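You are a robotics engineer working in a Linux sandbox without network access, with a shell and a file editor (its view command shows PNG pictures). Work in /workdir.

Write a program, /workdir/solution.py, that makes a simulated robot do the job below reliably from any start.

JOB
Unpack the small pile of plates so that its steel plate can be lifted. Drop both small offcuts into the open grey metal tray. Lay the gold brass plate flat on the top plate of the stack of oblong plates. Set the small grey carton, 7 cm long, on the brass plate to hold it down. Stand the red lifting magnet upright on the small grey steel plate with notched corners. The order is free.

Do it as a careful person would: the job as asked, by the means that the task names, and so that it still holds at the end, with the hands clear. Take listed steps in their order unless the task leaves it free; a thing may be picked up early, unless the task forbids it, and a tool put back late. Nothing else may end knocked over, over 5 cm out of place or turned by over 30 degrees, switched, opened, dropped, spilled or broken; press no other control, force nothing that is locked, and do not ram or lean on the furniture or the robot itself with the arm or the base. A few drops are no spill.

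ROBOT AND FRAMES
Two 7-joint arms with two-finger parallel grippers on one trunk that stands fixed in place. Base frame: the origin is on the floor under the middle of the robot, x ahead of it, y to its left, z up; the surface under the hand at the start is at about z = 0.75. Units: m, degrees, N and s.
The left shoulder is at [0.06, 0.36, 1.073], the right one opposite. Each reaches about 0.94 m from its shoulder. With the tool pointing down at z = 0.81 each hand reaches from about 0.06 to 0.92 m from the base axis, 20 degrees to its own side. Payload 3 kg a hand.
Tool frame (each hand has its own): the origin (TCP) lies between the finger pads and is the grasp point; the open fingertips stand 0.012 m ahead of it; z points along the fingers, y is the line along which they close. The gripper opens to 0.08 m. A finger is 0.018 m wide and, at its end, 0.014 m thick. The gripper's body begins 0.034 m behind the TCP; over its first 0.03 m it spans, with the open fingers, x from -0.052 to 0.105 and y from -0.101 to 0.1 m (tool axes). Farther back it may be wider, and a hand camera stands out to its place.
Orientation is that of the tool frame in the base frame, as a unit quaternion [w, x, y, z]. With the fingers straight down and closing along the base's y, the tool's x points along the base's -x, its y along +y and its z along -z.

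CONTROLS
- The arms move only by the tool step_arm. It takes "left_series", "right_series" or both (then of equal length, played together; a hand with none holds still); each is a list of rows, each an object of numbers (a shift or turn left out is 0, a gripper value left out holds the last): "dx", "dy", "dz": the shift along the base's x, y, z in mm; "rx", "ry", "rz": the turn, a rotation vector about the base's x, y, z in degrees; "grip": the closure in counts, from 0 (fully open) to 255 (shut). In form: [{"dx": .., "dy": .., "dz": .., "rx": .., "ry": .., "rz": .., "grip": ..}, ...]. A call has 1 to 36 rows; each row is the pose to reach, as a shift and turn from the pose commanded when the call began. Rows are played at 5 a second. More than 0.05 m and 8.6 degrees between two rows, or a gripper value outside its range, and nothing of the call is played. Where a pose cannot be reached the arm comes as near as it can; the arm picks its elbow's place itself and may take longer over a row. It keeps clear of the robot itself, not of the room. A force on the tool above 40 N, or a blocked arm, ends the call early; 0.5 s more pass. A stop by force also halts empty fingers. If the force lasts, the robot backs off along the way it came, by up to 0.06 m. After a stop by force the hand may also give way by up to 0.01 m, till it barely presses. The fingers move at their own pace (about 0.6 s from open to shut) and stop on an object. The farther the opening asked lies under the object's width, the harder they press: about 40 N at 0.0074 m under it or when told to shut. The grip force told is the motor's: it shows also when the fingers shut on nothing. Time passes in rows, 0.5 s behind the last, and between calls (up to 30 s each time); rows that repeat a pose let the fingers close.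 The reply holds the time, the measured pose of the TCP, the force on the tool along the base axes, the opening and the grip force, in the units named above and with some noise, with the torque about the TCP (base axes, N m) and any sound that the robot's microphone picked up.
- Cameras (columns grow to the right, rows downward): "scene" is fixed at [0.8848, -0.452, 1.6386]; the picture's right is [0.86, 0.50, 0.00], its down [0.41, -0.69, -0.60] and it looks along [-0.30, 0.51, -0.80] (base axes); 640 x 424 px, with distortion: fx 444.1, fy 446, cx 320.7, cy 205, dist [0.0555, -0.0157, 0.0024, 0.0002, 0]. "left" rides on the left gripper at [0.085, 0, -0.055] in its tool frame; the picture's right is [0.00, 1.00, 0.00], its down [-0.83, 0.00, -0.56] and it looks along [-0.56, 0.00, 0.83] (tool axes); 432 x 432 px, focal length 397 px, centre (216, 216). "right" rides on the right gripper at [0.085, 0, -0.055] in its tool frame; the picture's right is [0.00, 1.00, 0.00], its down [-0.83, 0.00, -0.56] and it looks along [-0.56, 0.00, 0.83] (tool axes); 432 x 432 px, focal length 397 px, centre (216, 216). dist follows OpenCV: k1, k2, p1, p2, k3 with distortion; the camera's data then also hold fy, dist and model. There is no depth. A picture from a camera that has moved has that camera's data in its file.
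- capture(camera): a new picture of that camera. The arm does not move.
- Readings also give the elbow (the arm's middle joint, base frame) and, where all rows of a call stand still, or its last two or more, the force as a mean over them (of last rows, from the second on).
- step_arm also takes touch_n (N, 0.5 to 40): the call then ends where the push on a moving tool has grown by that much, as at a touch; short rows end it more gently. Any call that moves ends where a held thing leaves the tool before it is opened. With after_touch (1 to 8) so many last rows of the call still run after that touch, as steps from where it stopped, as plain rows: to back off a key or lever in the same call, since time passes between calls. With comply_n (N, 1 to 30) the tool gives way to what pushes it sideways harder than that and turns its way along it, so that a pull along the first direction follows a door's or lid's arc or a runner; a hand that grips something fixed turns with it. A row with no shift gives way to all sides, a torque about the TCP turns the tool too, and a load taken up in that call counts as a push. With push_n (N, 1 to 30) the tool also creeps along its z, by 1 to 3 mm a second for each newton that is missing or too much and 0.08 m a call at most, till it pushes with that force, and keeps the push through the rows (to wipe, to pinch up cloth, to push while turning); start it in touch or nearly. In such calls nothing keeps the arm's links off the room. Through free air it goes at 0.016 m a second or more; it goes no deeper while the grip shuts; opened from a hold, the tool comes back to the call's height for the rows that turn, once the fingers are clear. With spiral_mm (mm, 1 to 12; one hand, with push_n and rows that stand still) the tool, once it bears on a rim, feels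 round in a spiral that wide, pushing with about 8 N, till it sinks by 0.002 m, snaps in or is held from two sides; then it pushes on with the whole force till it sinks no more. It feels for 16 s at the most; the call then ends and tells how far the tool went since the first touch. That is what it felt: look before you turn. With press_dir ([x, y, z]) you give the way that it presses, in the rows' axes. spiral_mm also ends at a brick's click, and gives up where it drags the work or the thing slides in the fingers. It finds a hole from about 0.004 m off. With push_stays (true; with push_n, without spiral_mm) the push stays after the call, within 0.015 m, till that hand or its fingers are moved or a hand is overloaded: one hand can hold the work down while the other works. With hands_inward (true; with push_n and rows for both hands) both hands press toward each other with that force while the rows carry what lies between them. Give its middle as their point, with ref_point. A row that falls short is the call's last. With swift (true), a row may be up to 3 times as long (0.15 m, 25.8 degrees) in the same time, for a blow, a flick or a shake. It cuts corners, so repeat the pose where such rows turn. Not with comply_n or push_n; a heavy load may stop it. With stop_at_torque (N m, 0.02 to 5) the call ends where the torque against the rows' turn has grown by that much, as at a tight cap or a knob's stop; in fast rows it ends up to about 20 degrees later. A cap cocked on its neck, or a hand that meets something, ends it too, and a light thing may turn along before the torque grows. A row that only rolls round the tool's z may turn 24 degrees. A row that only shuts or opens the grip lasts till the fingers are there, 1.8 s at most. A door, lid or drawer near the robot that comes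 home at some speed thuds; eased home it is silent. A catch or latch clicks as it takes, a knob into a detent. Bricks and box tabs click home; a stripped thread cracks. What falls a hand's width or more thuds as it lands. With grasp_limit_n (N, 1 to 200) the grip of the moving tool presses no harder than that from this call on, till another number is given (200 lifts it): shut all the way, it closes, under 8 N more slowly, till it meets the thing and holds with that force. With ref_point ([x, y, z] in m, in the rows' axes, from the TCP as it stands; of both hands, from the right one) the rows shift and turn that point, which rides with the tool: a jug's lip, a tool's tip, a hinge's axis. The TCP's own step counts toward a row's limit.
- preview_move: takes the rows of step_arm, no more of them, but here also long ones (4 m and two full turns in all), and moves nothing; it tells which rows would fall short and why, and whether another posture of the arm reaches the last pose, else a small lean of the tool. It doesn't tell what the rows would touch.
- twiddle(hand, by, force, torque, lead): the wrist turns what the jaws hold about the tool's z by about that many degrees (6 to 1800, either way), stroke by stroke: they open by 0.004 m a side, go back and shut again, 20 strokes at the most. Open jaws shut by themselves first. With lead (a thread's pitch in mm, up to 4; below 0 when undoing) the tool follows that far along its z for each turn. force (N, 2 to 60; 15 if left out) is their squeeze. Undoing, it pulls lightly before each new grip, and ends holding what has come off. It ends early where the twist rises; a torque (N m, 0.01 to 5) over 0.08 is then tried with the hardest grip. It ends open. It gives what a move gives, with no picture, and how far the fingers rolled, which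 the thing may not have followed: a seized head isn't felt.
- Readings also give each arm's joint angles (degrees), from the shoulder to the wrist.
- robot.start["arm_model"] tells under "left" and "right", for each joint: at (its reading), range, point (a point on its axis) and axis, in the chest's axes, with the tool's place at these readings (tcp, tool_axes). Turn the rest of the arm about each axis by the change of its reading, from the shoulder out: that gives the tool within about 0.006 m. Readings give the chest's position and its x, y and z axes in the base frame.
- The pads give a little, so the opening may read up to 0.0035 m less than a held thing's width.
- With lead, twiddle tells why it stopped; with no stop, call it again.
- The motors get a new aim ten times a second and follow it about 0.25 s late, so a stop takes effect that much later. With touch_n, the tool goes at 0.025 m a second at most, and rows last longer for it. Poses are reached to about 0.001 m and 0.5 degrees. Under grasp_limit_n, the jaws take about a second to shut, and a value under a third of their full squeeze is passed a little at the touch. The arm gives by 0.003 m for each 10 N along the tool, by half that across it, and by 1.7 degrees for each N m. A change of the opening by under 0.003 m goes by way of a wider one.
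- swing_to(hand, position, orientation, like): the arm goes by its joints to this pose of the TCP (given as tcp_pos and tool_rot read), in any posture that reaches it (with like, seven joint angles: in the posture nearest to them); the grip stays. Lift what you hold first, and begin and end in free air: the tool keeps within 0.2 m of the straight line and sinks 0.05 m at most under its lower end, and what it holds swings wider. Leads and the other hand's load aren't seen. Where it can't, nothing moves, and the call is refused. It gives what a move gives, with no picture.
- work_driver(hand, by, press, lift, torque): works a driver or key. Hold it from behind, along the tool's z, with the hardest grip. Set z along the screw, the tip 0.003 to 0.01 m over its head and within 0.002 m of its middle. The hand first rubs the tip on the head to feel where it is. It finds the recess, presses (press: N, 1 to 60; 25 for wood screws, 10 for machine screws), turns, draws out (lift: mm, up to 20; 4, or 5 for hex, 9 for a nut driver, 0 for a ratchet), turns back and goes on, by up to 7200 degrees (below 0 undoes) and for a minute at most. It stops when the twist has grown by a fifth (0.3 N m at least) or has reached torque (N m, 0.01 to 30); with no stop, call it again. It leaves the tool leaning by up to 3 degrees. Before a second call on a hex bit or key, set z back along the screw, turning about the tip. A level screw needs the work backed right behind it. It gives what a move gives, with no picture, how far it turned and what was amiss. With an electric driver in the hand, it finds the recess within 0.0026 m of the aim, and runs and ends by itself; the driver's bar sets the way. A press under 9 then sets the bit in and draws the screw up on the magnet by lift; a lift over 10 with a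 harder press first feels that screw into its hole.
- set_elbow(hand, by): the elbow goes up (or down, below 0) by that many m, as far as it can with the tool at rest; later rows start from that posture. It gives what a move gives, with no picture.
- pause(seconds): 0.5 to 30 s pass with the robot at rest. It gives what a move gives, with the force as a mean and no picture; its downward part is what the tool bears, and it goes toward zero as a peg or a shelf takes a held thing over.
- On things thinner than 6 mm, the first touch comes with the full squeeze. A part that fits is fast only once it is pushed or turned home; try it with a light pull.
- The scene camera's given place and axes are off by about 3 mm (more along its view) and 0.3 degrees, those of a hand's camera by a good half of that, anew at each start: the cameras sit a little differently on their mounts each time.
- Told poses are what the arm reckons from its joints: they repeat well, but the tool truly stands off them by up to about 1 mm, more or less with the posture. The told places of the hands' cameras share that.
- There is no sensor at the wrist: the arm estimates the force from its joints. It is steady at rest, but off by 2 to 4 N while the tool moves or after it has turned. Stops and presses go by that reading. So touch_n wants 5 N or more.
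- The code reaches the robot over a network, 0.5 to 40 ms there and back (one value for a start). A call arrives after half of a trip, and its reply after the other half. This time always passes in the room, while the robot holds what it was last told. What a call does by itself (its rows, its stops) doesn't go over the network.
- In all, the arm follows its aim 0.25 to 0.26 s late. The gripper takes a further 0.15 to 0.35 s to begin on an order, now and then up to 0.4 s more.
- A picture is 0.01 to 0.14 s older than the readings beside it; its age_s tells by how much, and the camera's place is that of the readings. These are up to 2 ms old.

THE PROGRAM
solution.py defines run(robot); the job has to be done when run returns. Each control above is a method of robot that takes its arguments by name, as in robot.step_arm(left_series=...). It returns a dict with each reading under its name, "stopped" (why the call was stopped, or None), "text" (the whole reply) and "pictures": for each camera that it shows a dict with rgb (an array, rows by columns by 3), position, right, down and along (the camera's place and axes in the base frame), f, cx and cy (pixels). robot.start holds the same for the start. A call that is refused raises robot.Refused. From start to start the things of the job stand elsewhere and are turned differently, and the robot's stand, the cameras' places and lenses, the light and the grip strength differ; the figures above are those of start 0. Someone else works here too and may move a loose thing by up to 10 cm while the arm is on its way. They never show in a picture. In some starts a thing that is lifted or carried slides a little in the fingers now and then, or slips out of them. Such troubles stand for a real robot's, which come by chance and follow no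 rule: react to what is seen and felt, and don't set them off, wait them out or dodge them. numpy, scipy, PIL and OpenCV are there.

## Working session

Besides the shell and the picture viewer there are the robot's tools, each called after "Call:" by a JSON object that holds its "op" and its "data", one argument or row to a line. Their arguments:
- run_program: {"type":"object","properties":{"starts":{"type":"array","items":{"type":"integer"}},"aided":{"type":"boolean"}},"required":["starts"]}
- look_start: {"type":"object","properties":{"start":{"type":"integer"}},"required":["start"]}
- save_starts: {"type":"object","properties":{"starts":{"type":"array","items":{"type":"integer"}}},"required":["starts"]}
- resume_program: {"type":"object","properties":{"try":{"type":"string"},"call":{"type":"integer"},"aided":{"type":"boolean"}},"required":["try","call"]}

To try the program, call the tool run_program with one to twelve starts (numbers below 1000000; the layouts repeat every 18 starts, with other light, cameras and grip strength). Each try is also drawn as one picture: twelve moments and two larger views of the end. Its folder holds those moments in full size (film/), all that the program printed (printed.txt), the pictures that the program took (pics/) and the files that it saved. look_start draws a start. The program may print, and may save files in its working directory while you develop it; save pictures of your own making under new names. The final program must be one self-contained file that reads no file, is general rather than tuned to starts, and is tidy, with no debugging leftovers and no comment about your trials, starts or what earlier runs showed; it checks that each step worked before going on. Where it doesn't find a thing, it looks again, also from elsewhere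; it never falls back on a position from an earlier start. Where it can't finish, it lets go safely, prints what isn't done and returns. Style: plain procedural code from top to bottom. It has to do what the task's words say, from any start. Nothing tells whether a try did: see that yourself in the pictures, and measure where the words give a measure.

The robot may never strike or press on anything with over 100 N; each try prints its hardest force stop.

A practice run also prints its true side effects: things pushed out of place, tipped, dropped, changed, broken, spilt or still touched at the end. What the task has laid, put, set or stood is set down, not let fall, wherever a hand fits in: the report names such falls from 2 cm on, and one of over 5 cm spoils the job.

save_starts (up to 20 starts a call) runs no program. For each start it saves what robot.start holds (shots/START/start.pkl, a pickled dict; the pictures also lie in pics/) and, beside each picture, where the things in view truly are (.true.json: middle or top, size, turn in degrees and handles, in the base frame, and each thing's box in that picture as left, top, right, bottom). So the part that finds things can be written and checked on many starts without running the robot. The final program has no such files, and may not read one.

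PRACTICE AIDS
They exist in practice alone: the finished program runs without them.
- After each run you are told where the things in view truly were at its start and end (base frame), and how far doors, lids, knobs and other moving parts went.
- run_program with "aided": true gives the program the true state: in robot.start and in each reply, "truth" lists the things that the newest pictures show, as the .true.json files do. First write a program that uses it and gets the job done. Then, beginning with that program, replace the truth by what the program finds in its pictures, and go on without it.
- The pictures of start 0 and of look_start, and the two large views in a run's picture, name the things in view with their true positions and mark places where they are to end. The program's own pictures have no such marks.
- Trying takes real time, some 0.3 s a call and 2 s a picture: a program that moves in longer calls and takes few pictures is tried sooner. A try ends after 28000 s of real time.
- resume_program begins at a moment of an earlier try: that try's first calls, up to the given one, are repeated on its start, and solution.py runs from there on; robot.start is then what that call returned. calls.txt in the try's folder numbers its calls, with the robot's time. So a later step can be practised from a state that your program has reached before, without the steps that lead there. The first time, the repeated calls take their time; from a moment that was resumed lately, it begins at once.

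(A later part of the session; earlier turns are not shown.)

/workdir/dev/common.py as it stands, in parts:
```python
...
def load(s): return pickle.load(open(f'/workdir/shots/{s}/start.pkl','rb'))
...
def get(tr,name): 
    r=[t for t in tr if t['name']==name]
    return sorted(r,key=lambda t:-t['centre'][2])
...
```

Call:
{"op": "run_program", "data": {
  "starts": [1,2,3,4,5,6,7,8,9,10,13,17],
  "aided": true
}}

```text
start 1: the program ran to its end; ended at 213 s after 215 calls; force stops 0; side effects: none; picture: runs/003_start1/film.png
truly, at the start (base frame, m): aluminium offcut middle [0.576, 0.196, 0.778], turned -127.0 degrees; scrap tray middle [0.37, 0.164, 0.77], turned 171.0 degrees; aluminium offcut middle [0.781, 0.418, 0.778], turned 74.0 degrees; brass cover plate middle [0.73, -0.1, 0.932], turned 0.0 degrees; oblong aluminium plate middle [0.716, 0.427, 0.775], turned -90.0 degrees; lifting magnet middle [0.555, -0.323, 0.818], turned 119.0 degrees; steel cover plate middle [0.73, -0.1, 0.886], turned -90.0 degrees; square carton middle [0.73, -0.1, 0.862], turned -90.0 degrees; lifting magnet switch middle [0.566, -0.317, 0.809], turned to 0.0 degrees (shut 0.0, open 90.0); tall tool case middle [0.73, -0.1, 0.795], turned -90.0 degrees
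truly, at the end (base frame, m): scrap tray middle [0.37, 0.164, 0.77], turned 171.0 degrees; aluminium offcut middle [0.37, 0.163, 0.758], turned 60.0 degrees; brass cover plate middle [0.718, 0.424, 0.777], turned 0.0 degrees; oblong aluminium plate middle [0.716, 0.427, 0.775], turned -90.0 degrees; small carton middle [0.72, 0.424, 0.8], turned -180.0 degrees; lifting magnet middle [0.73, -0.1, 0.954], turned 119.0 degrees; steel cover plate middle [0.73, -0.1, 0.886], turned -90.0 degrees; lifting magnet switch middle [0.742, -0.094, 0.946], turned to 0.0 degrees (shut 0.0, open 90.0); oblong aluminium plate middle [0.716, 0.427, 0.772], turned -90.0 degrees; oblong aluminium plate middle [0.717, 0.426, 0.769], turned -90.0 degrees; oblong aluminium plate middle [0.716, 0.428, 0.766], turned -90.0 degrees; oblong aluminium plate middle [0.716, 0.426, 0.763], turned -90.0 degrees; oblong aluminium plate middle [0.716, 0.427, 0.76], turned -90.0 degrees; oblong aluminium plate middle [0.717, 0.428, 0.757], turned -90.0 degrees; oblong aluminium plate middle [0.716, 0.427, 0.754], turned -90.0 degrees; oblong aluminium plate middle [0.716, 0.426, 0.751], turned -90.0 degrees
truly, parts that move: lifting magnet switch turns from 0 (shut) to 90 (open) degrees: 0 at the start, 0 to 0 on the way, 0 at the end; suction lifter lever turns from 0 (shut) to 55 (open) degrees: -0 at the start, -0 to -0 on the way, -0 at the end
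mmanded pose is now the measured one []
 err 594.4 t 141.5 left [0.431, -0.1252, 0.996] F [-0.5, 1.2, -1.0] M [-0.24, -0.01, 0.0] gap 0.08 0.0 J [49.3, 15.5, 3.6, 109.3, -1.7, 56.2, 11.7] stopped in row 2 (left hand): the arm was blocked; the commanded pose is now the measured one []
 err 31.8 t 143.4 left [0.4229, -0.1546, 0.9333] F [0.7, -0.2, 3.6] M [-0.11, 0.14, 0.02] gap 0.08 0.0 J [49.9, 23.2, 5.1, 108.0, -2.4, 49.2, 11.9] stopped in row 3 (left hand): the arm was blocked (upper arm on something outside); the commanded pose is now the measured one []
 err 107.5 t 144.1 left [0.4216, -0.1528, 0.9293] F [-0.2, 1.8, -2.1] M [-0.26, 0.0, 0.11] gap 0.08 0.1 J [49.8, 23.5, 5.3, 108.1, -2.6, 49.5, 12.1] stopped in row 1 (left hand): the arm was blocked (upper arm on something outside); the commanded pose is now the measured one []
 err 132.8 t 145.9 left [0.422, -0.1535, 0.9047] F [0.9, 0.0, -0.3] M [-0.06, 0.14, 0.02] gap 0.08 0.0 J [49.8, 25.8, 5.3, 108.6, -3.0, 46.6, 12.4] stopped in row 1 (left hand): the arm was blocked (upper arm on something outside); the commanded pose is now the measured one []
fingers t 147.1 left [0.4233, -0.1535, 0.9056] F [0.3, -1.8, 1.6] M [0.21, 0.09, 0.14] gap 0.0 30.3 J [49.8, 25.8, 5.2, 108.6, -3.3, 46.5, 12.5] stopped in row 1 (left hand): the arm was blocked (upper arm on something outside); the commanded pose is now the measured one []
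fingers t 148.1 left [0.4245, -0.1532, 0.9058] F [-0.9, -1.0, 0.0] M [0.16, -0.06, 0.1] gap 0.08 0.0 J [49.9, 25.7, 5.1, 108.6, -3.5, 46.3, 12.6] stopped in row 1 (left hand): the arm was blocked (upper arm on something outside); the commanded pose is now the measured one []
 err 623.2 t 150.9 left [0.4252, -0.153, 1.0145] F [0.4, -0.8, 0.5] M [0.14, 0.06, 0.05] gap 0.08 0.1 J [49.3, 17.4, 5.8, 103.9, -2.3, 59.4, 11.8] stopped in row 1 (left hand): the arm was blocked (upper arm on something outside); the commanded pose is now the measured one []
 err 2.4 t 154.2 left [0.4195, -0.1569, 0.823] F [0.5, -0.9, 0.9] M [-0.05, 0.1, 0.09] gap 0.08 0.1 J [49.7, 34.6, 5.6, 108.6, -5.3, 37.3, 13.6] stopped in row 3 (left hand): the arm was blocked (upper arm on something outside); the commanded pose is now the measured one []
 err 28.9 t 155.9 left [0.4207, -0.1569, 0.8008] F [0.4, 0.2, -0.5] M [0.12, 0.1, -0.02] gap 0.08 0.0 J [49.8, 37.2, 5.3, 108.0, -5.7, 35.3, 13.8] stopped in row 2 (left hand): the arm was blocked (upper arm on something outside); the commanded pose is now the measured one []

start 2: the program ran to its end; ended at 193 s after 193 calls; force stops 0; side effects: none; picture: runs/003_start2/film.png
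truly, at the start (base frame, m): aluminium offcut middle [0.711, 0.129, 0.778], turned -53.0 degrees; scrap tray middle [0.44, -0.096, 0.77], turned -156.0 degrees; aluminium offcut middle [0.814, 0.273, 0.778], turned 46.0 degrees; brass cover plate middle [0.73, -0.2, 0.932], turned 0.0 degrees; oblong aluminium plate middle [0.715, 0.327, 0.775], turned -90.0 degrees; lifting magnet middle [0.467, -0.51, 0.818], turned -25.0 degrees; steel cover plate middle [0.73, -0.2, 0.886], turned -90.0 degrees; tall tool case middle [0.73, -0.2, 0.795], turned -90.0 degrees
truly, at the end (base frame, m): aluminium offcut middle [0.44, -0.096, 0.755], turned -51.0 degrees; scrap tray middle [0.44, -0.096, 0.77], turned -156.0 degrees; aluminium offcut middle [0.44, -0.096, 0.758], turned 40.0 degrees; brass cover plate middle [0.717, 0.283, 0.777], turned 1.0 degrees; oblong aluminium plate middle [0.715, 0.327, 0.775], turned -90.0 degrees; small carton middle [0.716, 0.283, 0.8], turned 180.0 degrees; lifting magnet middle [0.738, -0.183, 0.954], turned -25.0 degrees; steel cover plate middle [0.73, -0.2, 0.886], turned -90.0 degrees; lifting magnet switch middle [0.733, -0.195, 0.946], turned to 0.0 degrees (shut 0.0, open 90.0); oblong aluminium plate middle [0.716, 0.327, 0.772], turned -90.0 degrees; oblong aluminium plate middle [0.716, 0.326, 0.769], turned -90.0 degrees; oblong aluminium plate middle [0.716, 0.328, 0.766], turned -90.0 degrees; oblong aluminium plate middle [0.716, 0.326, 0.763], turned -90.0 degrees; oblong aluminium plate middle [0.716, 0.327, 0.76], turned -90.0 degrees; oblong aluminium plate middle [0.717, 0.328, 0.757], turned -90.0 degrees; oblong aluminium plate middle [0.716, 0.327, 0.754], turned -90.0 degrees
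truly, parts that move: lifting magnet switch turns from 0 (shut) to 90 (open) degrees: 0 at the start, 0 to 0 on the way, 0 at the end; suction lifter lever turns from 0 (shut) to 55 (open) degrees: -0 at the start, -0 to -0 on the way, -0 at the end
carry err 19.3 t 65.7 left [0.7153, 0.3787, 0.9793] F [0.4, -1.5, -0.3] M [-0.15, -0.12, -0.12] gap 0.0 20.1 J [-36.1, 44.8, 22.2, 87.0, 58.0, 89.7, -38.4] stopped in row 23 (left hand): the held thing left the tool; the commanded pose is now the measured one []
relay [0.42   0.18   0.7725] 0 0.08339214591314938

start 3: the program ran to its end; ended at 222 s after 208 calls; force stops 0; side effects: none; picture: runs/003_start3/film.png
truly, at the start (base frame, m): aluminium offcut middle [0.673, 0.224, 0.778], turned 52.0 degrees; scrap tray middle [0.393, -0.06, 0.77], turned 173.0 degrees; aluminium offcut middle [0.786, 0.266, 0.778], turned 33.0 degrees; brass cover plate middle [0.73, -0.2, 0.932], turned 0.0 degrees; oblong aluminium plate middle [0.715, 0.327, 0.775], turned -90.0 degrees; lifting magnet middle [0.351, -0.201, 0.818], turned 47.0 degrees; steel cover plate middle [0.73, -0.2, 0.886], turned -90.0 degrees; lifting magnet switch middle [0.361, -0.21, 0.809], turned to 0.0 degrees (shut 0.0, open 90.0); oblong aluminium plate middle [0.716, 0.327, 0.772], turned -90.0 degrees; oblong aluminium plate middle [0.716, 0.326, 0.769], turned -90.0 degrees; square carton middle [0.73, -0.2, 0.862], turned -90.0 degrees; oblong aluminium plate middle [0.716, 0.328, 0.766], turned -90.0 degrees; oblong aluminium plate middle [0.716, 0.326, 0.763], turned -90.0 degrees; oblong aluminium plate middle [0.716, 0.327, 0.76], turned -90.0 degrees; oblong aluminium plate middle [0.717, 0.328, 0.757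], turned -90.0 degrees; oblong aluminium plate middle [0.716, 0.327, 0.754], turned -90.0 degrees
truly, at the end (base frame, m): aluminium offcut middle [0.393, -0.06, 0.755], turned 0.0 degrees; scrap tray middle [0.393, -0.06, 0.77], turned 173.0 degrees; aluminium offcut middle [0.393, -0.06, 0.758], turned -91.0 degrees; brass cover plate middle [0.715, 0.323, 0.777], turned 0.0 degrees; oblong aluminium plate middle [0.716, 0.327, 0.775], turned -90.0 degrees; small carton middle [0.715, 0.324, 0.8], turned 180.0 degrees; lifting magnet middle [0.714, -0.184, 0.954], turned 47.0 degrees; steel cover plate middle [0.73, -0.2, 0.886], turned -90.0 degrees; lifting magnet switch middle [0.724, -0.193, 0.946], turned to 0.0 degrees (shut 0.0, open 90.0); oblong aluminium plate middle [0.716, 0.327, 0.772], turned -90.0 degrees; oblong aluminium plate middle [0.716, 0.326, 0.769], turned -90.0 degrees; oblong aluminium plate middle [0.716, 0.328, 0.766], turned -90.0 degrees; oblong aluminium plate middle [0.716, 0.326, 0.763], turned -90.0 degrees; oblong aluminium plate middle [0.716, 0.327, 0.76], turned -90.0 degrees; oblong aluminium plate middle [0.717, 0.328, 0.757], turned -90.0 degrees; oblong aluminium plate middle [0.716, 0.327, 0.754], turned -90.0 degrees
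truly, parts that move: lifting magnet switch turns from 0 (shut) to 90 (open) degrees: 0 at the start, 0 to 0 on the way, 0 at the end; suction lifter lever turns from 0 (shut) to 55 (open) degrees: -0 at the start, -0 to -0 on the way, -0 at the end
relay [0.42   0.2    0.7725] 0 0.0843282277769431
 err 0.4 t 98.3 right [0.7298, -0.2003, 0.9502] F [2.1, 0.2, -1.5] M [0.01, 0.25, -0.11] gap 0.0 17.6 J [9.9, 31.5, 4.1, 92.0, -2.5, 56.8, -75.1] stopped in row 2 (right hand): the held thing left the tool; the commanded pose is now the measured one []
relay [0.42   0.2    0.7725] 0 0.0843282277769431

start 4: the program ran to its end; ended at 158 s after 156 calls; force stops 0; side effects: none; picture: runs/003_start4/film.png
truly, at the start (base frame, m): aluminium offcut middle [0.747, 0.133, 0.778], turned -178.0 degrees; scrap tray middle [0.54, -0.043, 0.77], turned -169.0 degrees; aluminium offcut middle [0.575, 0.316, 0.778], turned -128.0 degrees; brass cover plate middle [0.73, -0.15, 0.932], turned 0.0 degrees; oblong aluminium plate middle [0.716, 0.377, 0.775], turned -90.0 degrees; small carton middle [0.73, -0.15, 0.909], turned -90.0 degrees; lifting magnet middle [0.472, -0.336, 0.818], turned 60.0 degrees; steel cover plate middle [0.73, -0.15, 0.886], turned -90.0 degrees; square carton middle [0.73, -0.15, 0.862], turned -90.0 degrees; lifting magnet switch middle [0.483, -0.343, 0.809], turned to 0.0 degrees (shut 0.0, open 90.0); tall tool case middle [0.73, -0.15, 0.795], turned -90.0 degrees
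truly, at the end (base frame, m): scrap tray middle [0.54, -0.043, 0.77], turned -169.0 degrees; aluminium offcut middle [0.54, -0.044, 0.758], turned -120.0 degrees; brass cover plate middle [0.716, 0.374, 0.777], turned 0.0 degrees; oblong aluminium plate middle [0.716, 0.377, 0.775], turned -90.0 degrees; small carton middle [0.716, 0.374, 0.8], turned 180.0 degrees; lifting magnet middle [0.713, -0.14, 0.954], turned 60.0 degrees; steel cover plate middle [0.73, -0.15, 0.886], turned -90.0 degrees; lifting magnet switch middle [0.724, -0.147, 0.946], turned to 0.0 degrees (shut 0.0, open 90.0); oblong aluminium plate middle [0.716, 0.377, 0.772], turned -90.0 degrees; oblong aluminium plate middle [0.716, 0.376, 0.769], turned -90.0 degrees; oblong aluminium plate middle [0.716, 0.377, 0.766], turned -90.0 degrees; oblong aluminium plate middle [0.716, 0.376, 0.763], turned -90.0 degrees; oblong aluminium plate middle [0.716, 0.377, 0.76], turned -90.0 degrees; oblong aluminium plate middle [0.717, 0.377, 0.757], turned -90.0 degrees; oblong aluminium plate middle [0.716, 0.377, 0.754], turned -90.0 degrees; oblong aluminium plate middle [0.716, 0.376, 0.751], turned -90.0 degrees
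truly, parts that move: lifting magnet switch turns from 0 (shut) to 90 (open) degrees: 0 at the start, 0 to 0 on the way, 0 at the end; suction lifter lever turns from 0 (shut) to 55 (open) degrees: -0 at the start, -0 to -0 on the way, -0 at the end
relay [0.42   0.2    0.7725] 0 0.08432822777694313

start 5: the program ran to its end; ended at 157 s after 153 calls; force stops 0; side effects: none; picture: runs/003_start5/film.png
truly, at the start (base frame, m): aluminium offcut middle [0.67, 0.224, 0.778], turned -176.0 degrees; scrap tray middle [0.455, -0.077, 0.77], turned 171.0 degrees; aluminium offcut middle [0.574, 0.337, 0.778], turned -113.0 degrees; brass cover plate middle [0.73, -0.1, 0.932], turned 0.0 degrees; oblong aluminium plate middle [0.715, 0.427, 0.775], turned -90.0 degrees; small carton middle [0.73, -0.1, 0.909], turned -90.0 degrees; lifting magnet middle [0.498, -0.393, 0.818], turned -168.0 degrees; steel cover plate middle [0.73, -0.1, 0.886], turned -90.0 degrees; oblong aluminium plate middle [0.716, 0.427, 0.772], turned -90.0 degrees; oblong aluminium plate middle [0.716, 0.426, 0.769], turned -90.0 degrees; oblong aluminium plate middle [0.716, 0.428, 0.766], turned -90.0 degrees; oblong aluminium plate middle [0.716, 0.426, 0.763], turned -90.0 degrees; oblong aluminium plate middle [0.716, 0.427, 0.76], turned -90.0 degrees; oblong aluminium plate middle [0.717, 0.428, 0.757], turned -90.0 degrees; oblong aluminium plate middle [0.716, 0.427, 0.754], turned -90.0 degrees; oblong aluminium plate middle [0.716, 0.426, 0.751], turned -90.0 degrees
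truly, at the end (base frame, m): aluminium offcut middle [0.455, -0.077, 0.755], turned 130.0 degrees; scrap tray middle [0.455, -0.077, 0.77], turned 171.0 degrees; aluminium offcut middle [0.454, -0.077, 0.758], turned -140.0 degrees; brass cover plate middle [0.716, 0.425, 0.777], turned 0.0 degrees; oblong aluminium plate middle [0.715, 0.427, 0.775], turned -90.0 degrees; small carton middle [0.717, 0.425, 0.8], turned 180.0 degrees; lifting magnet middle [0.729, -0.1, 0.954], turned -171.0 degrees; steel cover plate middle [0.73, -0.1, 0.886], turned -90.0 degrees; lifting magnet switch middle [0.727, -0.087, 0.946], turned to 0.0 degrees (shut 0.0, open 90.0); oblong aluminium plate middle [0.716, 0.427, 0.772], turned -90.0 degrees; oblong aluminium plate middle [0.716, 0.426, 0.769], turned -90.0 degrees; oblong aluminium plate middle [0.716, 0.428, 0.766], turned -90.0 degrees; oblong aluminium plate middle [0.716, 0.426, 0.763], turned -90.0 degrees; oblong aluminium plate middle [0.716, 0.427, 0.76], turned -90.0 degrees; oblong aluminium plate middle [0.717, 0.428, 0.757], turned -90.0 degrees; oblong aluminium plate middle [0.716, 0.427, 0.754], turned -90.0 degrees
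truly, parts that move: lifting magnet switch turns from 0 (shut) to 90 (open) degrees: 0 at the start, 0 to 0 on the way, 0 at the end; suction lifter lever turns from 0 (shut) to 55 (open) degrees: -0 at the start, -0 to -0 on the way, -0 at the end
relay [0.42   0.18   0.7725] 0 0.0833921459131494
lift err 39.9 t 130.9 right [0.5015, -0.4135, 1.0001] F [-1.1, -0.7, 1.7] M [-0.03, -0.18, 0.14] gap 0.0 34.5 J [9.0, -12.6, -15.9, 143.6, -4.7, 48.4, -15.6] stopped in row 9 (right hand): the held thing left the tool; the commanded pose is now the measured one []

start 6: the program ran to its end; ended at 155 s after 144 calls; force stops 0; side effects: none; picture: runs/003_start6/film.png
truly, at the start (base frame, m): aluminium offcut middle [0.801, 0.236, 0.778], turned 104.0 degrees; scrap tray middle [0.538, -0.127, 0.77], turned 83.0 degrees; aluminium offcut middle [0.85, 0.196, 0.778], turned -80.0 degrees; brass cover plate middle [0.78, -0.2, 0.932], turned 0.0 degrees; oblong aluminium plate middle [0.766, 0.327, 0.775], turned -90.0 degrees; small carton middle [0.78, -0.2, 0.909], turned -90.0 degrees; lifting magnet middle [0.456, -0.272, 0.818], turned -175.0 degrees; steel cover plate middle [0.78, -0.2, 0.886], turned -90.0 degrees; lifting magnet switch middle [0.455, -0.259, 0.809], turned to 0.0 degrees (shut 0.0, open 90.0); tall tool case middle [0.78, -0.2, 0.795], turned -90.0 degrees; oblong aluminium plate middle [0.766, 0.327, 0.772], turned -90.0 degrees; oblong aluminium plate middle [0.766, 0.326, 0.769], turned -90.0 degrees
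truly, at the end (base frame, m): scrap tray middle [0.538, -0.127, 0.77], turned 83.0 degrees; aluminium offcut middle [0.537, -0.126, 0.758], turned -180.0 degrees; brass cover plate middle [0.767, 0.321, 0.777], turned 0.0 degrees; oblong aluminium plate middle [0.766, 0.327, 0.775], turned -90.0 degrees; small carton middle [0.768, 0.321, 0.8], turned 180.0 degrees; lifting magnet middle [0.78, -0.202, 0.954], turned -175.0 degrees; steel cover plate middle [0.78, -0.2, 0.886], turned -90.0 degrees; lifting magnet switch middle [0.779, -0.189, 0.946], turned to 0.0 degrees (shut 0.0, open 90.0); oblong aluminium plate middle [0.766, 0.327, 0.772], turned -90.0 degrees; oblong aluminium plate middle [0.766, 0.326, 0.769], turned -90.0 degrees; oblong aluminium plate middle [0.766, 0.327, 0.766], turned -90.0 degrees; oblong aluminium plate middle [0.766, 0.326, 0.763], turned -90.0 degrees; oblong aluminium plate middle [0.766, 0.327, 0.76], turned -90.0 degrees; oblong aluminium plate middle [0.767, 0.327, 0.757], turned -90.0 degrees; oblong aluminium plate middle [0.766, 0.327, 0.754], turned -90.0 degrees; oblong aluminium plate middle [0.766, 0.326, 0.751], turned -90.0 degrees
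truly, parts that move: lifting magnet switch turns from 0 (shut) to 90 (open) degrees: 0 at the start, 0 to 0 on the way, 0 at the end; suction lifter lever turns from 0 (shut) to 55 (open) degrees: -0 at the start, -0 to -0 on the way, -0 at the end
offcut moved
relay [0.42   0.2    0.7725] 0 0.1323300797249061

start 7: the program ran to its end; ended at 212 s after 218 calls; force stops 0; side effects: none; picture: runs/003_start7/film.png
truly, at the start (base frame, m): aluminium offcut middle [0.792, 0.261, 0.778], turned 16.0 degrees; scrap tray middle [0.378, 0.215, 0.77], turned 159.0 degrees; aluminium offcut middle [0.689, 0.28, 0.778], turned 72.0 degrees; brass cover plate middle [0.73, -0.1, 0.932], turned 0.0 degrees; oblong aluminium plate middle [0.716, 0.427, 0.775], turned -90.0 degrees; small carton middle [0.73, -0.1, 0.909], turned -90.0 degrees; lifting magnet middle [0.398, -0.181, 0.818], turned 145.0 degrees; steel cover plate middle [0.73, -0.1, 0.886], turned -90.0 degrees; square carton middle [0.73, -0.1, 0.862], turned -90.0 degrees; lifting magnet switch middle [0.406, -0.17, 0.809], turned to 0.0 degrees (shut 0.0, open 90.0); tall tool case middle [0.73, -0.1, 0.795], turned -90.0 degrees
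truly, at the end (base frame, m): scrap tray middle [0.378, 0.215, 0.77], turned 159.0 degrees; aluminium offcut middle [0.378, 0.214, 0.758], turned 70.0 degrees; brass cover plate middle [0.716, 0.423, 0.777], turned 0.0 degrees; oblong aluminium plate middle [0.716, 0.427, 0.775], turned -90.0 degrees; small carton middle [0.717, 0.422, 0.8], turned -180.0 degrees; lifting magnet middle [0.717, -0.12, 0.954], turned 143.0 degrees; steel cover plate middle [0.73, -0.1, 0.886], turned -90.0 degrees; lifting magnet switch middle [0.725, -0.109, 0.946], turned to 0.0 degrees (shut 0.0, open 90.0); oblong aluminium plate middle [0.716, 0.427, 0.772], turned -90.0 degrees; oblong aluminium plate middle [0.716, 0.426, 0.769], turned -90.0 degrees; oblong aluminium plate middle [0.716, 0.427, 0.766], turned -90.0 degrees; oblong aluminium plate middle [0.716, 0.426, 0.763], turned -90.0 degrees; oblong aluminium plate middle [0.716, 0.427, 0.76], turned -90.0 degrees; oblong aluminium plate middle [0.717, 0.427, 0.757], turned -90.0 degrees; oblong aluminium plate middle [0.716, 0.427, 0.754], turned -90.0 degrees; oblong aluminium plate middle [0.716, 0.426, 0.751], turned -90.0 degrees
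truly, parts that move: lifting magnet switch turns from 0 (shut) to 90 (open) degrees: 0 at the start, 0 to 0 on the way, 0 at the end; suction lifter lever turns from 0 (shut) to 55 (open) degrees: -0 at the start, -0 to -0 on the way, -0 at the end
on something outside); the commanded pose is now the measured one []
 err 258.0 t 102.2 left [0.5561, 0.1614, 1.015] F [2.2, 3.6, 1.4] M [-0.48, -0.04, 0.29] gap 0.08 0.0 J [50.0, 2.6, -28.4, 124.2, 1.4, 55.1, -7.3] stopped in row 2 (left hand): the arm was blocked (upper arm on something outside); the commanded pose is now the measured one []
 err 293.4 t 103.2 left [0.5558, 0.1599, 1.0114] F [-0.6, -0.8, -2.9] M [0.07, 0.1, -0.16] gap 0.08 0.0 J [49.9, 2.9, -28.2, 124.5, 1.4, 54.5, -6.9] stopped in row 1 (left hand): the arm was blocked (upper arm on something outside); the commanded pose is now the measured one []
 err 108.3 t 112.5 left [0.5349, 0.1012, 1.0261] F [-0.7, 0.9, -3.2] M [-0.07, 0.18, 0.06] gap 0.0796 0.1 J [50.0, 2.3, -21.7, 122.8, 1.0, 55.7, -6.7] stopped in row 11 (left hand): the arm was blocked; the commanded pose is now the measured one []
 err 163.7 t 113.1 left [0.5348, 0.1006, 1.0261] F [-1.5, -1.9, -2.2] M [0.28, 0.01, -0.11] gap 0.0796 0.1 J [50.0, 2.2, -21.6, 122.9, 1.0, 55.6, -6.6] stopped in row 1 (left hand): the arm was blocked (upper arm on something outside); the commanded pose is now the measured one []
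 err 212.3 t 113.9 left [0.5324, 0.0935, 1.0096] F [-1.3, -0.5, -3.8] M [0.08, 0.05, 0.02] gap 0.0796 0.0 J [50.0, 3.7, -20.9, 123.7, 1.6, 53.4, -6.9] stopped in row 2 (left hand): the arm was blocked (upper arm on something outside); the commanded pose is now the measured one []
 err 263.4 t 114.6 left [0.5335, 0.0967, 1.0146] F [0.7, -0.1, -0.4] M [-0.08, 0.0, 0.1] gap 0.0796 0.0 J [49.7, 3.2, -20.9, 123.5, 1.2, 54.1, -6.5] stopped in row 1 (left hand): the arm was blocked (upper arm on something outside); the commanded pose is now the measured one []
 err 13.7 t 124.9 left [0.5037, 0.0129, 1.0394] F [1.6, -0.4, 1.1] M [0.02, 0.19, 0.0] gap 0.08 0.0 J [50.1, 4.8, -12.4, 117.5, 0.8, 58.0, -6.2] stopped in row 12 (left hand): the arm was blocked; the commanded pose is now the measured one []
 err 54.1 t 126.1 left [0.5008, 0.006, 0.9557] F [-1.5, 0.7, -1.6] M [-0.08, -0.19, -0.06] gap 0.08 0.1 J [49.2, 11.6, -10.6, 121.9, 2.7, 47.2, -7.5] stopped in row 4 (left hand): the arm was blocked (upper arm on something outside); the commanded pose is now the measured one []
lift err 39.6 t 154.7 right [0.3857, -0.1992, 1.0004] F [-0.9, -1.0, 0.3] M [0.27, 0.05, 0.0] gap 0.0 16.7 J [33.0, -27.4, -7.0, 157.4, -4.2, 49.8, 64.5] stopped in row 9 (right hand): the held thing left the tool; the commanded pose is now the measured one []

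start 8: the program ran to its end; ended at 211 s after 220 calls; force stops 1, the hardest at 40 N; side effects: magnet tipped; magnet was dropped, not set down; lifting magnet was let fall 14 cm into its place; picture: runs/003_start8/film.png
truly, at the start (base frame, m): aluminium offcut middle [0.618, 0.113, 0.778], turned 107.0 degrees; scrap tray middle [0.469, 0.001, 0.77], turned -85.0 degrees; aluminium offcut middle [0.809, 0.182, 0.778], turned -113.0 degrees; brass cover plate middle [0.78, -0.2, 0.932], turned 0.0 degrees; oblong aluminium plate middle [0.766, 0.327, 0.775], turned -90.0 degrees; lifting magnet middle [0.611, -0.38, 0.818], turned -133.0 degrees; steel cover plate middle [0.78, -0.2, 0.886], turned -90.0 degrees; lifting magnet switch middle [0.601, -0.371, 0.809], turned to 0.0 degrees (shut 0.0, open 90.0); square carton middle [0.78, -0.2, 0.862], turned -90.0 degrees
truly, at the end (base frame, m): aluminium offcut middle [0.469, -0.001, 0.758], turned 50.0 degrees; scrap tray middle [0.466, 0.0, 0.77], turned -84.0 degrees; brass cover plate middle [0.767, 0.324, 0.777], turned 0.0 degrees; oblong aluminium plate middle [0.766, 0.327, 0.775], turned -90.0 degrees; lifting magnet middle [0.707, -0.436, 0.774], turned -116.0 degrees; steel cover plate middle [0.78, -0.2, 0.886], turned -90.0 degrees; oblong aluminium plate middle [0.766, 0.327, 0.772], turned -90.0 degrees; oblong aluminium plate middle [0.766, 0.326, 0.769], turned -90.0 degrees; oblong aluminium plate middle [0.766, 0.327, 0.766], turned -90.0 degrees; oblong aluminium plate middle [0.766, 0.326, 0.763], turned -90.0 degrees; oblong aluminium plate middle [0.766, 0.327, 0.76], turned -90.0 degrees; oblong aluminium plate middle [0.767, 0.327, 0.757], turned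 -90.0 degrees; oblong aluminium plate middle [0.766, 0.327, 0.754], turned -90.0 degrees; oblong aluminium plate middle [0.766, 0.326, 0.751], turned -90.0 degrees; square carton middle [0.78, -0.2, 0.862], turned -90.0 degrees; tall tool case middle [0.78, -0.2, 0.795], turned -90.0 degrees
truly, parts that move: lifting magnet switch turns from 0 (shut) to 90 (open) degrees: 0 at the start, 0 to 0 on the way, 0 at the end; suction lifter lever turns from 0 (shut) to 55 (open) degrees: -0 at the start, -0 to -0 on the way, -0 at the end
eft hand): the held thing left the tool; the commanded pose is now the measured one []
 err 81.0 t 40.4 left [0.5079, 0.072, 0.9313] F [-0.3, -2.4, -1.5] M [0.31, -0.17, 0.07] gap 0.0 22.3 J [16.2, 9.0, 16.6, 130.3, -4.5, 40.9, -4.2] stopped in row 4 (left hand): the held thing left the tool; the commanded pose is now the measured one []
relay [0.42   0.24   0.7725] -45 0.0628136820355672
relay [0.42   0.24   0.7725] -45 0.0628136820355672
 err 16.2 t 146.7 left [0.4198, 0.2382, 0.8381] F [-0.9, -2.7, -2.0] M [0.2, -0.12, -0.06] gap 0.08 0.1 J [15.2, 2.4, 3.4, 159.8, 0.0, 17.7, -26.5] stopped in row 3 (left hand): the arm was blocked; the commanded pose is now the measured one []
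 err 63.6 t 147.7 left [0.4215, 0.2367, 0.8355] F [0.2, -0.5, -0.6] M [0.02, 0.0, -0.06] gap 0.08 0.1 J [15.3, 3.1, 3.4, 159.5, -0.3, 17.1, -26.3] stopped in row 1 (left hand): the arm was blocked (hand on something outside); the commanded pose is now the measured one []
 err 14.2 t 160.6 left [0.4204, 0.2387, 0.8361] F [0.3, 0.9, -0.5] M [-0.16, -0.01, -0.11] gap 0.08 0.0 J [13.7, 2.9, 4.7, 159.4, -0.3, 18.1, -26.4] stopped in row 3 (left hand): the force on the tool passed its limit at 40 N (the readings are from after the stop); the commanded pose is now the measured one []
 err 61.9 t 161.5 left [0.4204, 0.2374, 0.8338] F [-0.4, -0.8, 0.9] M [0.07, -0.05, 0.16] gap 0.08 0.1 J [13.8, 3.5, 4.7, 159.2, -0.5, 17.8, -26.1] stopped in row 1 (left hand): the arm was blocked; the commanded pose is now the measured one []
 err 14.9 t 174.3 left [0.4217, 0.2381, 0.8367] F [1.1, -2.6, 3.1] M [0.23, 0.01, 0.11] gap 0.08 0.0 J [12.4, 2.9, 6.0, 159.4, -0.8, 17.7, -25.6] stopped in row 3 (left hand): the arm was blocked; the commanded pose is now the measured one []
 err 59.7 t 175.3 left [0.4206, 0.2357, 0.8315] F [-0.7, -0.9, -0.6] M [0.13, -0.01, -0.02] gap 0.08 0.0 J [12.8, 4.0, 5.8, 159.1, -2.4, 17.4, -24.1] stopped in row 1 (left hand): the arm was blocked; the commanded pose is now the measured one []
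 err 14.6 t 188.8 left [0.4222, 0.238, 0.8363] F [0.9, -1.3, -3.0] M [0.15, 0.18, -0.02] gap 0.0797 0.1 J [11.8, 3.1, 6.6, 159.2, -0.7, 17.7, -26.0] stopped in row 3 (left hand): the arm was blocked; the commanded pose is now the measured one []
 err 62.2 t 189.7 left [0.4231, 0.2367, 0.834] F [-0.9, -0.6, 0.4] M [0.06, -0.06, 0.01] gap 0.0797 0.0 J [11.8, 3.6, 6.6, 159.0, -1.1, 17.5, -25.7] stopped in row 1 (left hand): the arm was blocked; the commanded pose is now the measured one []

start 9: the program ran to its end; ended at 154 s after 149 calls; force stops 0; side effects: magnet tipped; magnet was dropped, not set down; lifting magnet was let fall 12 cm into its place; picture: runs/003_start9/film.png
truly, at the start (base frame, m): aluminium offcut middle [0.742, 0.167, 0.778], turned 46.0 degrees; scrap tray middle [0.483, -0.088, 0.77], turned -93.0 degrees; aluminium offcut middle [0.816, 0.401, 0.778], turned -64.0 degrees; brass cover plate middle [0.78, -0.15, 0.932], turned 0.0 degrees; oblong aluminium plate middle [0.766, 0.377, 0.775], turned -90.0 degrees; lifting magnet middle [0.549, -0.337, 0.818], turned -178.0 degrees; steel cover plate middle [0.78, -0.15, 0.886], turned -90.0 degrees; lifting magnet switch middle [0.549, -0.324, 0.809], turned to 0.0 degrees (shut 0.0, open 90.0); square carton middle [0.78, -0.15, 0.862], turned -90.0 degrees; tall tool case middle [0.78, -0.15, 0.795], turned -90.0 degrees
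truly, at the end (base frame, m): aluminium offcut middle [0.483, -0.087, 0.758], turned 40.0 degrees; scrap tray middle [0.483, -0.088, 0.77], turned -93.0 degrees; brass cover plate middle [0.765, 0.377, 0.777], turned 0.0 degrees; oblong aluminium plate middle [0.766, 0.377, 0.775], turned -90.0 degrees; small carton middle [0.764, 0.378, 0.8], turned 180.0 degrees; lifting magnet middle [0.57, -0.439, 0.774], turned -169.0 degrees; steel cover plate middle [0.78, -0.15, 0.886], turned -90.0 degrees; oblong aluminium plate middle [0.766, 0.377, 0.772], turned -90.0 degrees; oblong aluminium plate middle [0.766, 0.376, 0.769], turned -90.0 degrees; oblong aluminium plate middle [0.766, 0.377, 0.766], turned -90.0 degrees; oblong aluminium plate middle [0.766, 0.376, 0.763], turned -90.0 degrees; oblong aluminium plate middle [0.766, 0.377, 0.76], turned -90.0 degrees; oblong aluminium plate middle [0.767, 0.377, 0.757], turned -90.0 degrees; oblong aluminium plate middle [0.766, 0.377, 0.754], turned -90.0 degrees; oblong aluminium plate middle [0.766, 0.376, 0.751], turned -90.0 degrees; square carton middle [0.78, -0.15, 0.862], turned -90.0 degrees
truly, parts that move: lifting magnet switch turns from 0 (shut) to 90 (open) degrees: 0 at the start, 0 to 0 on the way, 0 at the end; suction lifter lever turns from 0 (shut) to 55 (open) degrees: -0 at the start, -0 to -0 on the way, -0 at the end
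 err 1.2 t 25.5 left [0.5489, 0.1496, 0.9301] F [-0.8, -1.5, -0.9] M [0.19, -0.08, 0.11] gap 0.0 33.1 J [8.6, 9.0, 14.7, 130.5, -3.6, 40.5, -24.2] stopped in row 5 (left hand): the held thing left the tool; the commanded pose is now the measured one []
relay [0.42   0.24   0.7725] 0 0.1323300797249061
lift err 1.0 t 149.9 right [0.5506, -0.3587, 1.0407] F [0.6, -0.2, 1.4] M [0.06, 0.04, -0.1] gap 0.0 33.0 J [15.7, -8.0, -15.2, 132.2, -2.6, 55.4, 0.1] stopped in row 9 (right hand): the held thing left the tool; the commanded pose is now the measured one []

start 10: the program ran to its end; ended at 224 s after 223 calls; force stops 0; side effects: none; picture: runs/003_start10/film.png
truly, at the start (base frame, m): aluminium offcut middle [0.718, 0.168, 0.778], turned 0.0 degrees; scrap tray middle [0.59, -0.198, 0.77], turned 92.0 degrees; aluminium offcut middle [0.842, 0.314, 0.778], turned 7.0 degrees; brass cover plate middle [0.78, -0.2, 0.932], turned 0.0 degrees; oblong aluminium plate middle [0.765, 0.327, 0.775], turned -90.0 degrees; lifting magnet middle [0.439, -0.249, 0.818], turned 5.0 degrees; steel cover plate middle [0.78, -0.2, 0.886], turned -90.0 degrees; lifting magnet switch middle [0.44, -0.262, 0.809], turned to 0.0 degrees (shut 0.0, open 90.0); oblong aluminium plate middle [0.766, 0.327, 0.772], turned -90.0 degrees; oblong aluminium plate middle [0.766, 0.326, 0.769], turned -90.0 degrees; square carton middle [0.78, -0.2, 0.862], turned -90.0 degrees; oblong aluminium plate middle [0.766, 0.328, 0.766], turned -90.0 degrees; oblong aluminium plate middle [0.766, 0.326, 0.763], turned -90.0 degrees; oblong aluminium plate middle [0.766, 0.327, 0.76], turned -90.0 degrees; oblong aluminium plate middle [0.767, 0.328, 0.757], turned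 -90.0 degrees; oblong aluminium plate middle [0.766, 0.327, 0.754], turned -90.0 degrees
truly, at the end (base frame, m): aluminium offcut middle [0.59, -0.197, 0.755], turned 20.0 degrees; scrap tray middle [0.59, -0.198, 0.77], turned 92.0 degrees; aluminium offcut middle [0.589, -0.199, 0.758], turned 20.0 degrees; brass cover plate middle [0.766, 0.324, 0.777], turned 0.0 degrees; oblong aluminium plate middle [0.766, 0.327, 0.775], turned -90.0 degrees; small carton middle [0.766, 0.324, 0.8], turned 180.0 degrees; lifting magnet middle [0.778, -0.179, 0.954], turned 5.0 degrees; steel cover plate middle [0.78, -0.2, 0.886], turned -90.0 degrees; lifting magnet switch middle [0.779, -0.192, 0.946], turned to 0.0 degrees (shut 0.0, open 90.0); oblong aluminium plate middle [0.766, 0.327, 0.772], turned -90.0 degrees; oblong aluminium plate middle [0.766, 0.326, 0.769], turned -90.0 degrees; oblong aluminium plate middle [0.766, 0.328, 0.766], turned -90.0 degrees; oblong aluminium plate middle [0.766, 0.326, 0.763], turned -90.0 degrees; oblong aluminium plate middle [0.766, 0.327, 0.76], turned -90.0 degrees; oblong aluminium plate middle [0.767, 0.328, 0.757], turned -90.0 degrees; oblong aluminium plate middle [0.766, 0.327, 0.754], turned -90.0 degrees
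truly, parts that move: lifting magnet switch turns from 0 (shut) to 90 (open) degrees: 0 at the start, 0 to 0 on the way, 0 at the end; suction lifter lever turns from 0 (shut) to 55 (open) degrees: -0 at the start, -0 to -0 on the way, -0 at the end
relay [0.42   0.1    0.7725] 0 0.13233007972490618
 err 296.1 t 104.1 right [0.6478, -0.0891, 0.9508] F [-0.7, -0.3, 0.9] M [0.0, -0.06, 0.0] gap 0.0 15.4 J [21.8, 24.1, 3.2, 103.8, -1.9, 51.6, -31.0] stopped in row 8 (right hand): the held thing left the tool; the commanded pose is now the measured one []
relay [0.42   0.1    0.7725] 0 0.13233007972490618

start 13: the program ran to its end; ended at 154 s after 137 calls; force stops 0; side effects: none; picture: runs/003_start13/film.png
truly, at the start (base frame, m): aluminium offcut middle [0.683, 0.323, 0.778], turned 122.0 degrees; scrap tray middle [0.418, 0.014, 0.77], turned -14.0 degrees; aluminium offcut middle [0.767, 0.422, 0.778], turned -120.0 degrees; brass cover plate middle [0.78, -0.15, 0.932], turned 0.0 degrees; oblong aluminium plate middle [0.766, 0.377, 0.775], turned -90.0 degrees; lifting magnet middle [0.427, -0.404, 0.818], turned -165.0 degrees; steel cover plate middle [0.78, -0.15, 0.886], turned -90.0 degrees; square carton middle [0.78, -0.15, 0.862], turned -90.0 degrees
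truly, at the end (base frame, m): scrap tray middle [0.418, 0.014, 0.77], turned -14.0 degrees; brass cover plate middle [0.766, 0.375, 0.777], turned 0.0 degrees; oblong aluminium plate middle [0.766, 0.377, 0.775], turned -90.0 degrees; small carton middle [0.768, 0.375, 0.8], turned -180.0 degrees; lifting magnet middle [0.785, -0.168, 0.954], turned -165.0 degrees; steel cover plate middle [0.78, -0.15, 0.886], turned -90.0 degrees; lifting magnet switch middle [0.781, -0.155, 0.946], turned to 0.0 degrees (shut 0.0, open 90.0); oblong aluminium plate middle [0.766, 0.377, 0.772], turned -90.0 degrees; oblong aluminium plate middle [0.766, 0.376, 0.769], turned -90.0 degrees; oblong aluminium plate middle [0.766, 0.377, 0.766], turned -90.0 degrees; oblong aluminium plate middle [0.766, 0.376, 0.763], turned -90.0 degrees; oblong aluminium plate middle [0.766, 0.377, 0.76], turned -90.0 degrees; oblong aluminium plate middle [0.767, 0.377, 0.757], turned -90.0 degrees; oblong aluminium plate middle [0.766, 0.377, 0.754], turned -90.0 degrees; oblong aluminium plate middle [0.766, 0.376, 0.751], turned -90.0 degrees; tall tool case middle [0.78, -0.15, 0.795], turned -90.0 degrees
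truly, parts that move: lifting magnet switch turns from 0 (shut) to 90 (open) degrees: 0 at the start, 0 to 0 on the way, 0 at the end; suction lifter lever turns from 0 (shut) to 55 (open) degrees: -0 at the start, -0 to -0 on the way, -0 at the end
relay [0.44   0.24   0.7725] -45 0.058623176732527586

start 17: the program ran to its end; ended at 151 s after 137 calls; force stops 0; side effects: none; picture: runs/003_start17/film.png
truly, at the start (base frame, m): aluminium offcut middle [0.854, 0.246, 0.778], turned 33.0 degrees; scrap tray middle [0.468, 0.149, 0.77], turned 94.0 degrees; aluminium offcut middle [0.779, 0.379, 0.778], turned 162.0 degrees; brass cover plate middle [0.78, -0.2, 0.932], turned 0.0 degrees; oblong aluminium plate middle [0.766, 0.327, 0.775], turned -90.0 degrees; small carton middle [0.78, -0.2, 0.909], turned -90.0 degrees; lifting magnet middle [0.499, -0.373, 0.818], turned -53.0 degrees; steel cover plate middle [0.78, -0.2, 0.886], turned -90.0 degrees; square carton middle [0.78, -0.2, 0.862], turned -90.0 degrees; lifting magnet switch middle [0.488, -0.381, 0.809], turned to 0.0 degrees (shut 0.0, open 90.0); tall tool case middle [0.78, -0.2, 0.795], turned -90.0 degrees
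truly, at the end (base frame, m): scrap tray middle [0.468, 0.149, 0.77], turned 94.0 degrees; aluminium offcut middle [0.469, 0.149, 0.758], turned 150.0 degrees; brass cover plate middle [0.767, 0.324, 0.777], turned 0.0 degrees; oblong aluminium plate middle [0.766, 0.327, 0.775], turned -90.0 degrees; small carton middle [0.767, 0.324, 0.8], turned -180.0 degrees; lifting magnet middle [0.795, -0.188, 0.954], turned -53.0 degrees; steel cover plate middle [0.78, -0.2, 0.886], turned -90.0 degrees; lifting magnet switch middle [0.784, -0.196, 0.946], turned to 0.0 degrees (shut 0.0, open 90.0); oblong aluminium plate middle [0.766, 0.327, 0.772], turned -90.0 degrees; oblong aluminium plate middle [0.766, 0.326, 0.769], turned -90.0 degrees; oblong aluminium plate middle [0.766, 0.327, 0.766], turned -90.0 degrees; oblong aluminium plate middle [0.766, 0.326, 0.763], turned -90.0 degrees; oblong aluminium plate middle [0.766, 0.327, 0.76], turned -90.0 degrees; oblong aluminium plate middle [0.767, 0.327, 0.757], turned -90.0 degrees; oblong aluminium plate middle [0.766, 0.327, 0.754], turned -90.0 degrees; oblong aluminium plate middle [0.766, 0.326, 0.751], turned -90.0 degrees
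truly, parts that move: lifting magnet switch turns from 0 (shut) to 90 (open) degrees: 0 at the start, 0 to 0 on the way, 0 at the end; suction lifter lever turns from 0 (shut) to 55 (open) degrees: -0 at the start, -0 to -0 on the way, -0 at the end
relay [ 0.42   -0.18    0.7725] -45 0.0874711335972492
```

```bash
cd /workdir/dev; ls ../runs/003_start1 | head; cat >> common.py <<'E'
from scipy.spatial.transform import Rotation as Ro
def log(d): return pickle.load(open(f'/workdir/runs/{d}/log.pkl','rb'))
def things(rep):
    t=rep.get('truth') or []
    return t['things'] if isinstance(t,dict) else t
def tpose(rep,h):
    w,x,y,z=rep[h+'_tool_rot']; return np.array(rep[h+'_tcp_pos']),Ro.from_quat([x,y,z,w]).as_matrix()
E
cat > t5.py <<'E'
from common import *
import sys
np.set_printoptions(precision=3,suppress=True,linewidth=160)
for s in (2,3,5,7,8,9,10):
    L=log(f'003_start{s}'); print('== start',s); lost=None; g0={}
    for i,e in enumerate(L):
        r=e['rep']
        for h in ('left','right'):
            rows=e['kw'].get(h+'_series')
            if rows and rows[0].get('grip')==255: g0[h]=(r['clock'],tpose(r,h)[0],r[h+'_finger_gap'],r[h+'_finger_force'])
            if rows and rows[0].get('grip',255)<255: g0.pop(h,None)
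            if h not in g0: continue
            w=g0[h][2]; n='brass cover plate' if w<.01 else 'lifting magnet' if w<.026 else 'aluminium offcut' if w<.045 else 'small carton'
            p,R=tpose(r,h)
            if rows and 'held thing' in (r['stopped'] or ''):
                print(' ',i,'LOST',n,'F',g0[h][3],'at',p); lost=(n,p); g0.pop(h); continue
            if e['name']=='capture' and get(things(r),n):
                t=min(get(things(r),n),key=lambda t:np.linalg.norm(t['centre']-p)); print('   ',i,n[:9],((t['centre']-p)@R*1000).round(),t['tilt'],end=';')
        if lost and e['name']=='capture' and get(things(r),lost[0]):
            t=min(get(things(r),lost[0]),key=lambda t:np.linalg.norm(t['centre']-lost[1])); print('     lies',t['centre'],t['yaw'],t['tilt']); lost=None
    print()
for s in (1,7,5):
    L=log(f'003_start{s}'); print(s,[(i,int(e['rep']['left_joint angles'][0])) for i,e in enumerate(L[:110]) if 'left_series' in e['kw']][::2])
E
python3 t5.py
```

```text
calls.txt
film
film.png
log.pkl
pics
printed.txt
solution.py
== start 2Traceback (most recent call last):
  File "/workdir/dev/t5.py", line 14, in <module>
    p,R=tpose(r,h)
        ~~~~~^^^^^
  File "/workdir/dev/common.py", line 43, in tpose
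    w,x,y,z=rep[h+'_tool_rot']; return np.array(rep[h+'_tcp_pos']),Ro.from_quat([x,y,z,w]).as_matrix()
            ~~~^^^^^^^^^^^^^^^
KeyError: 'left_tool_rot'
```

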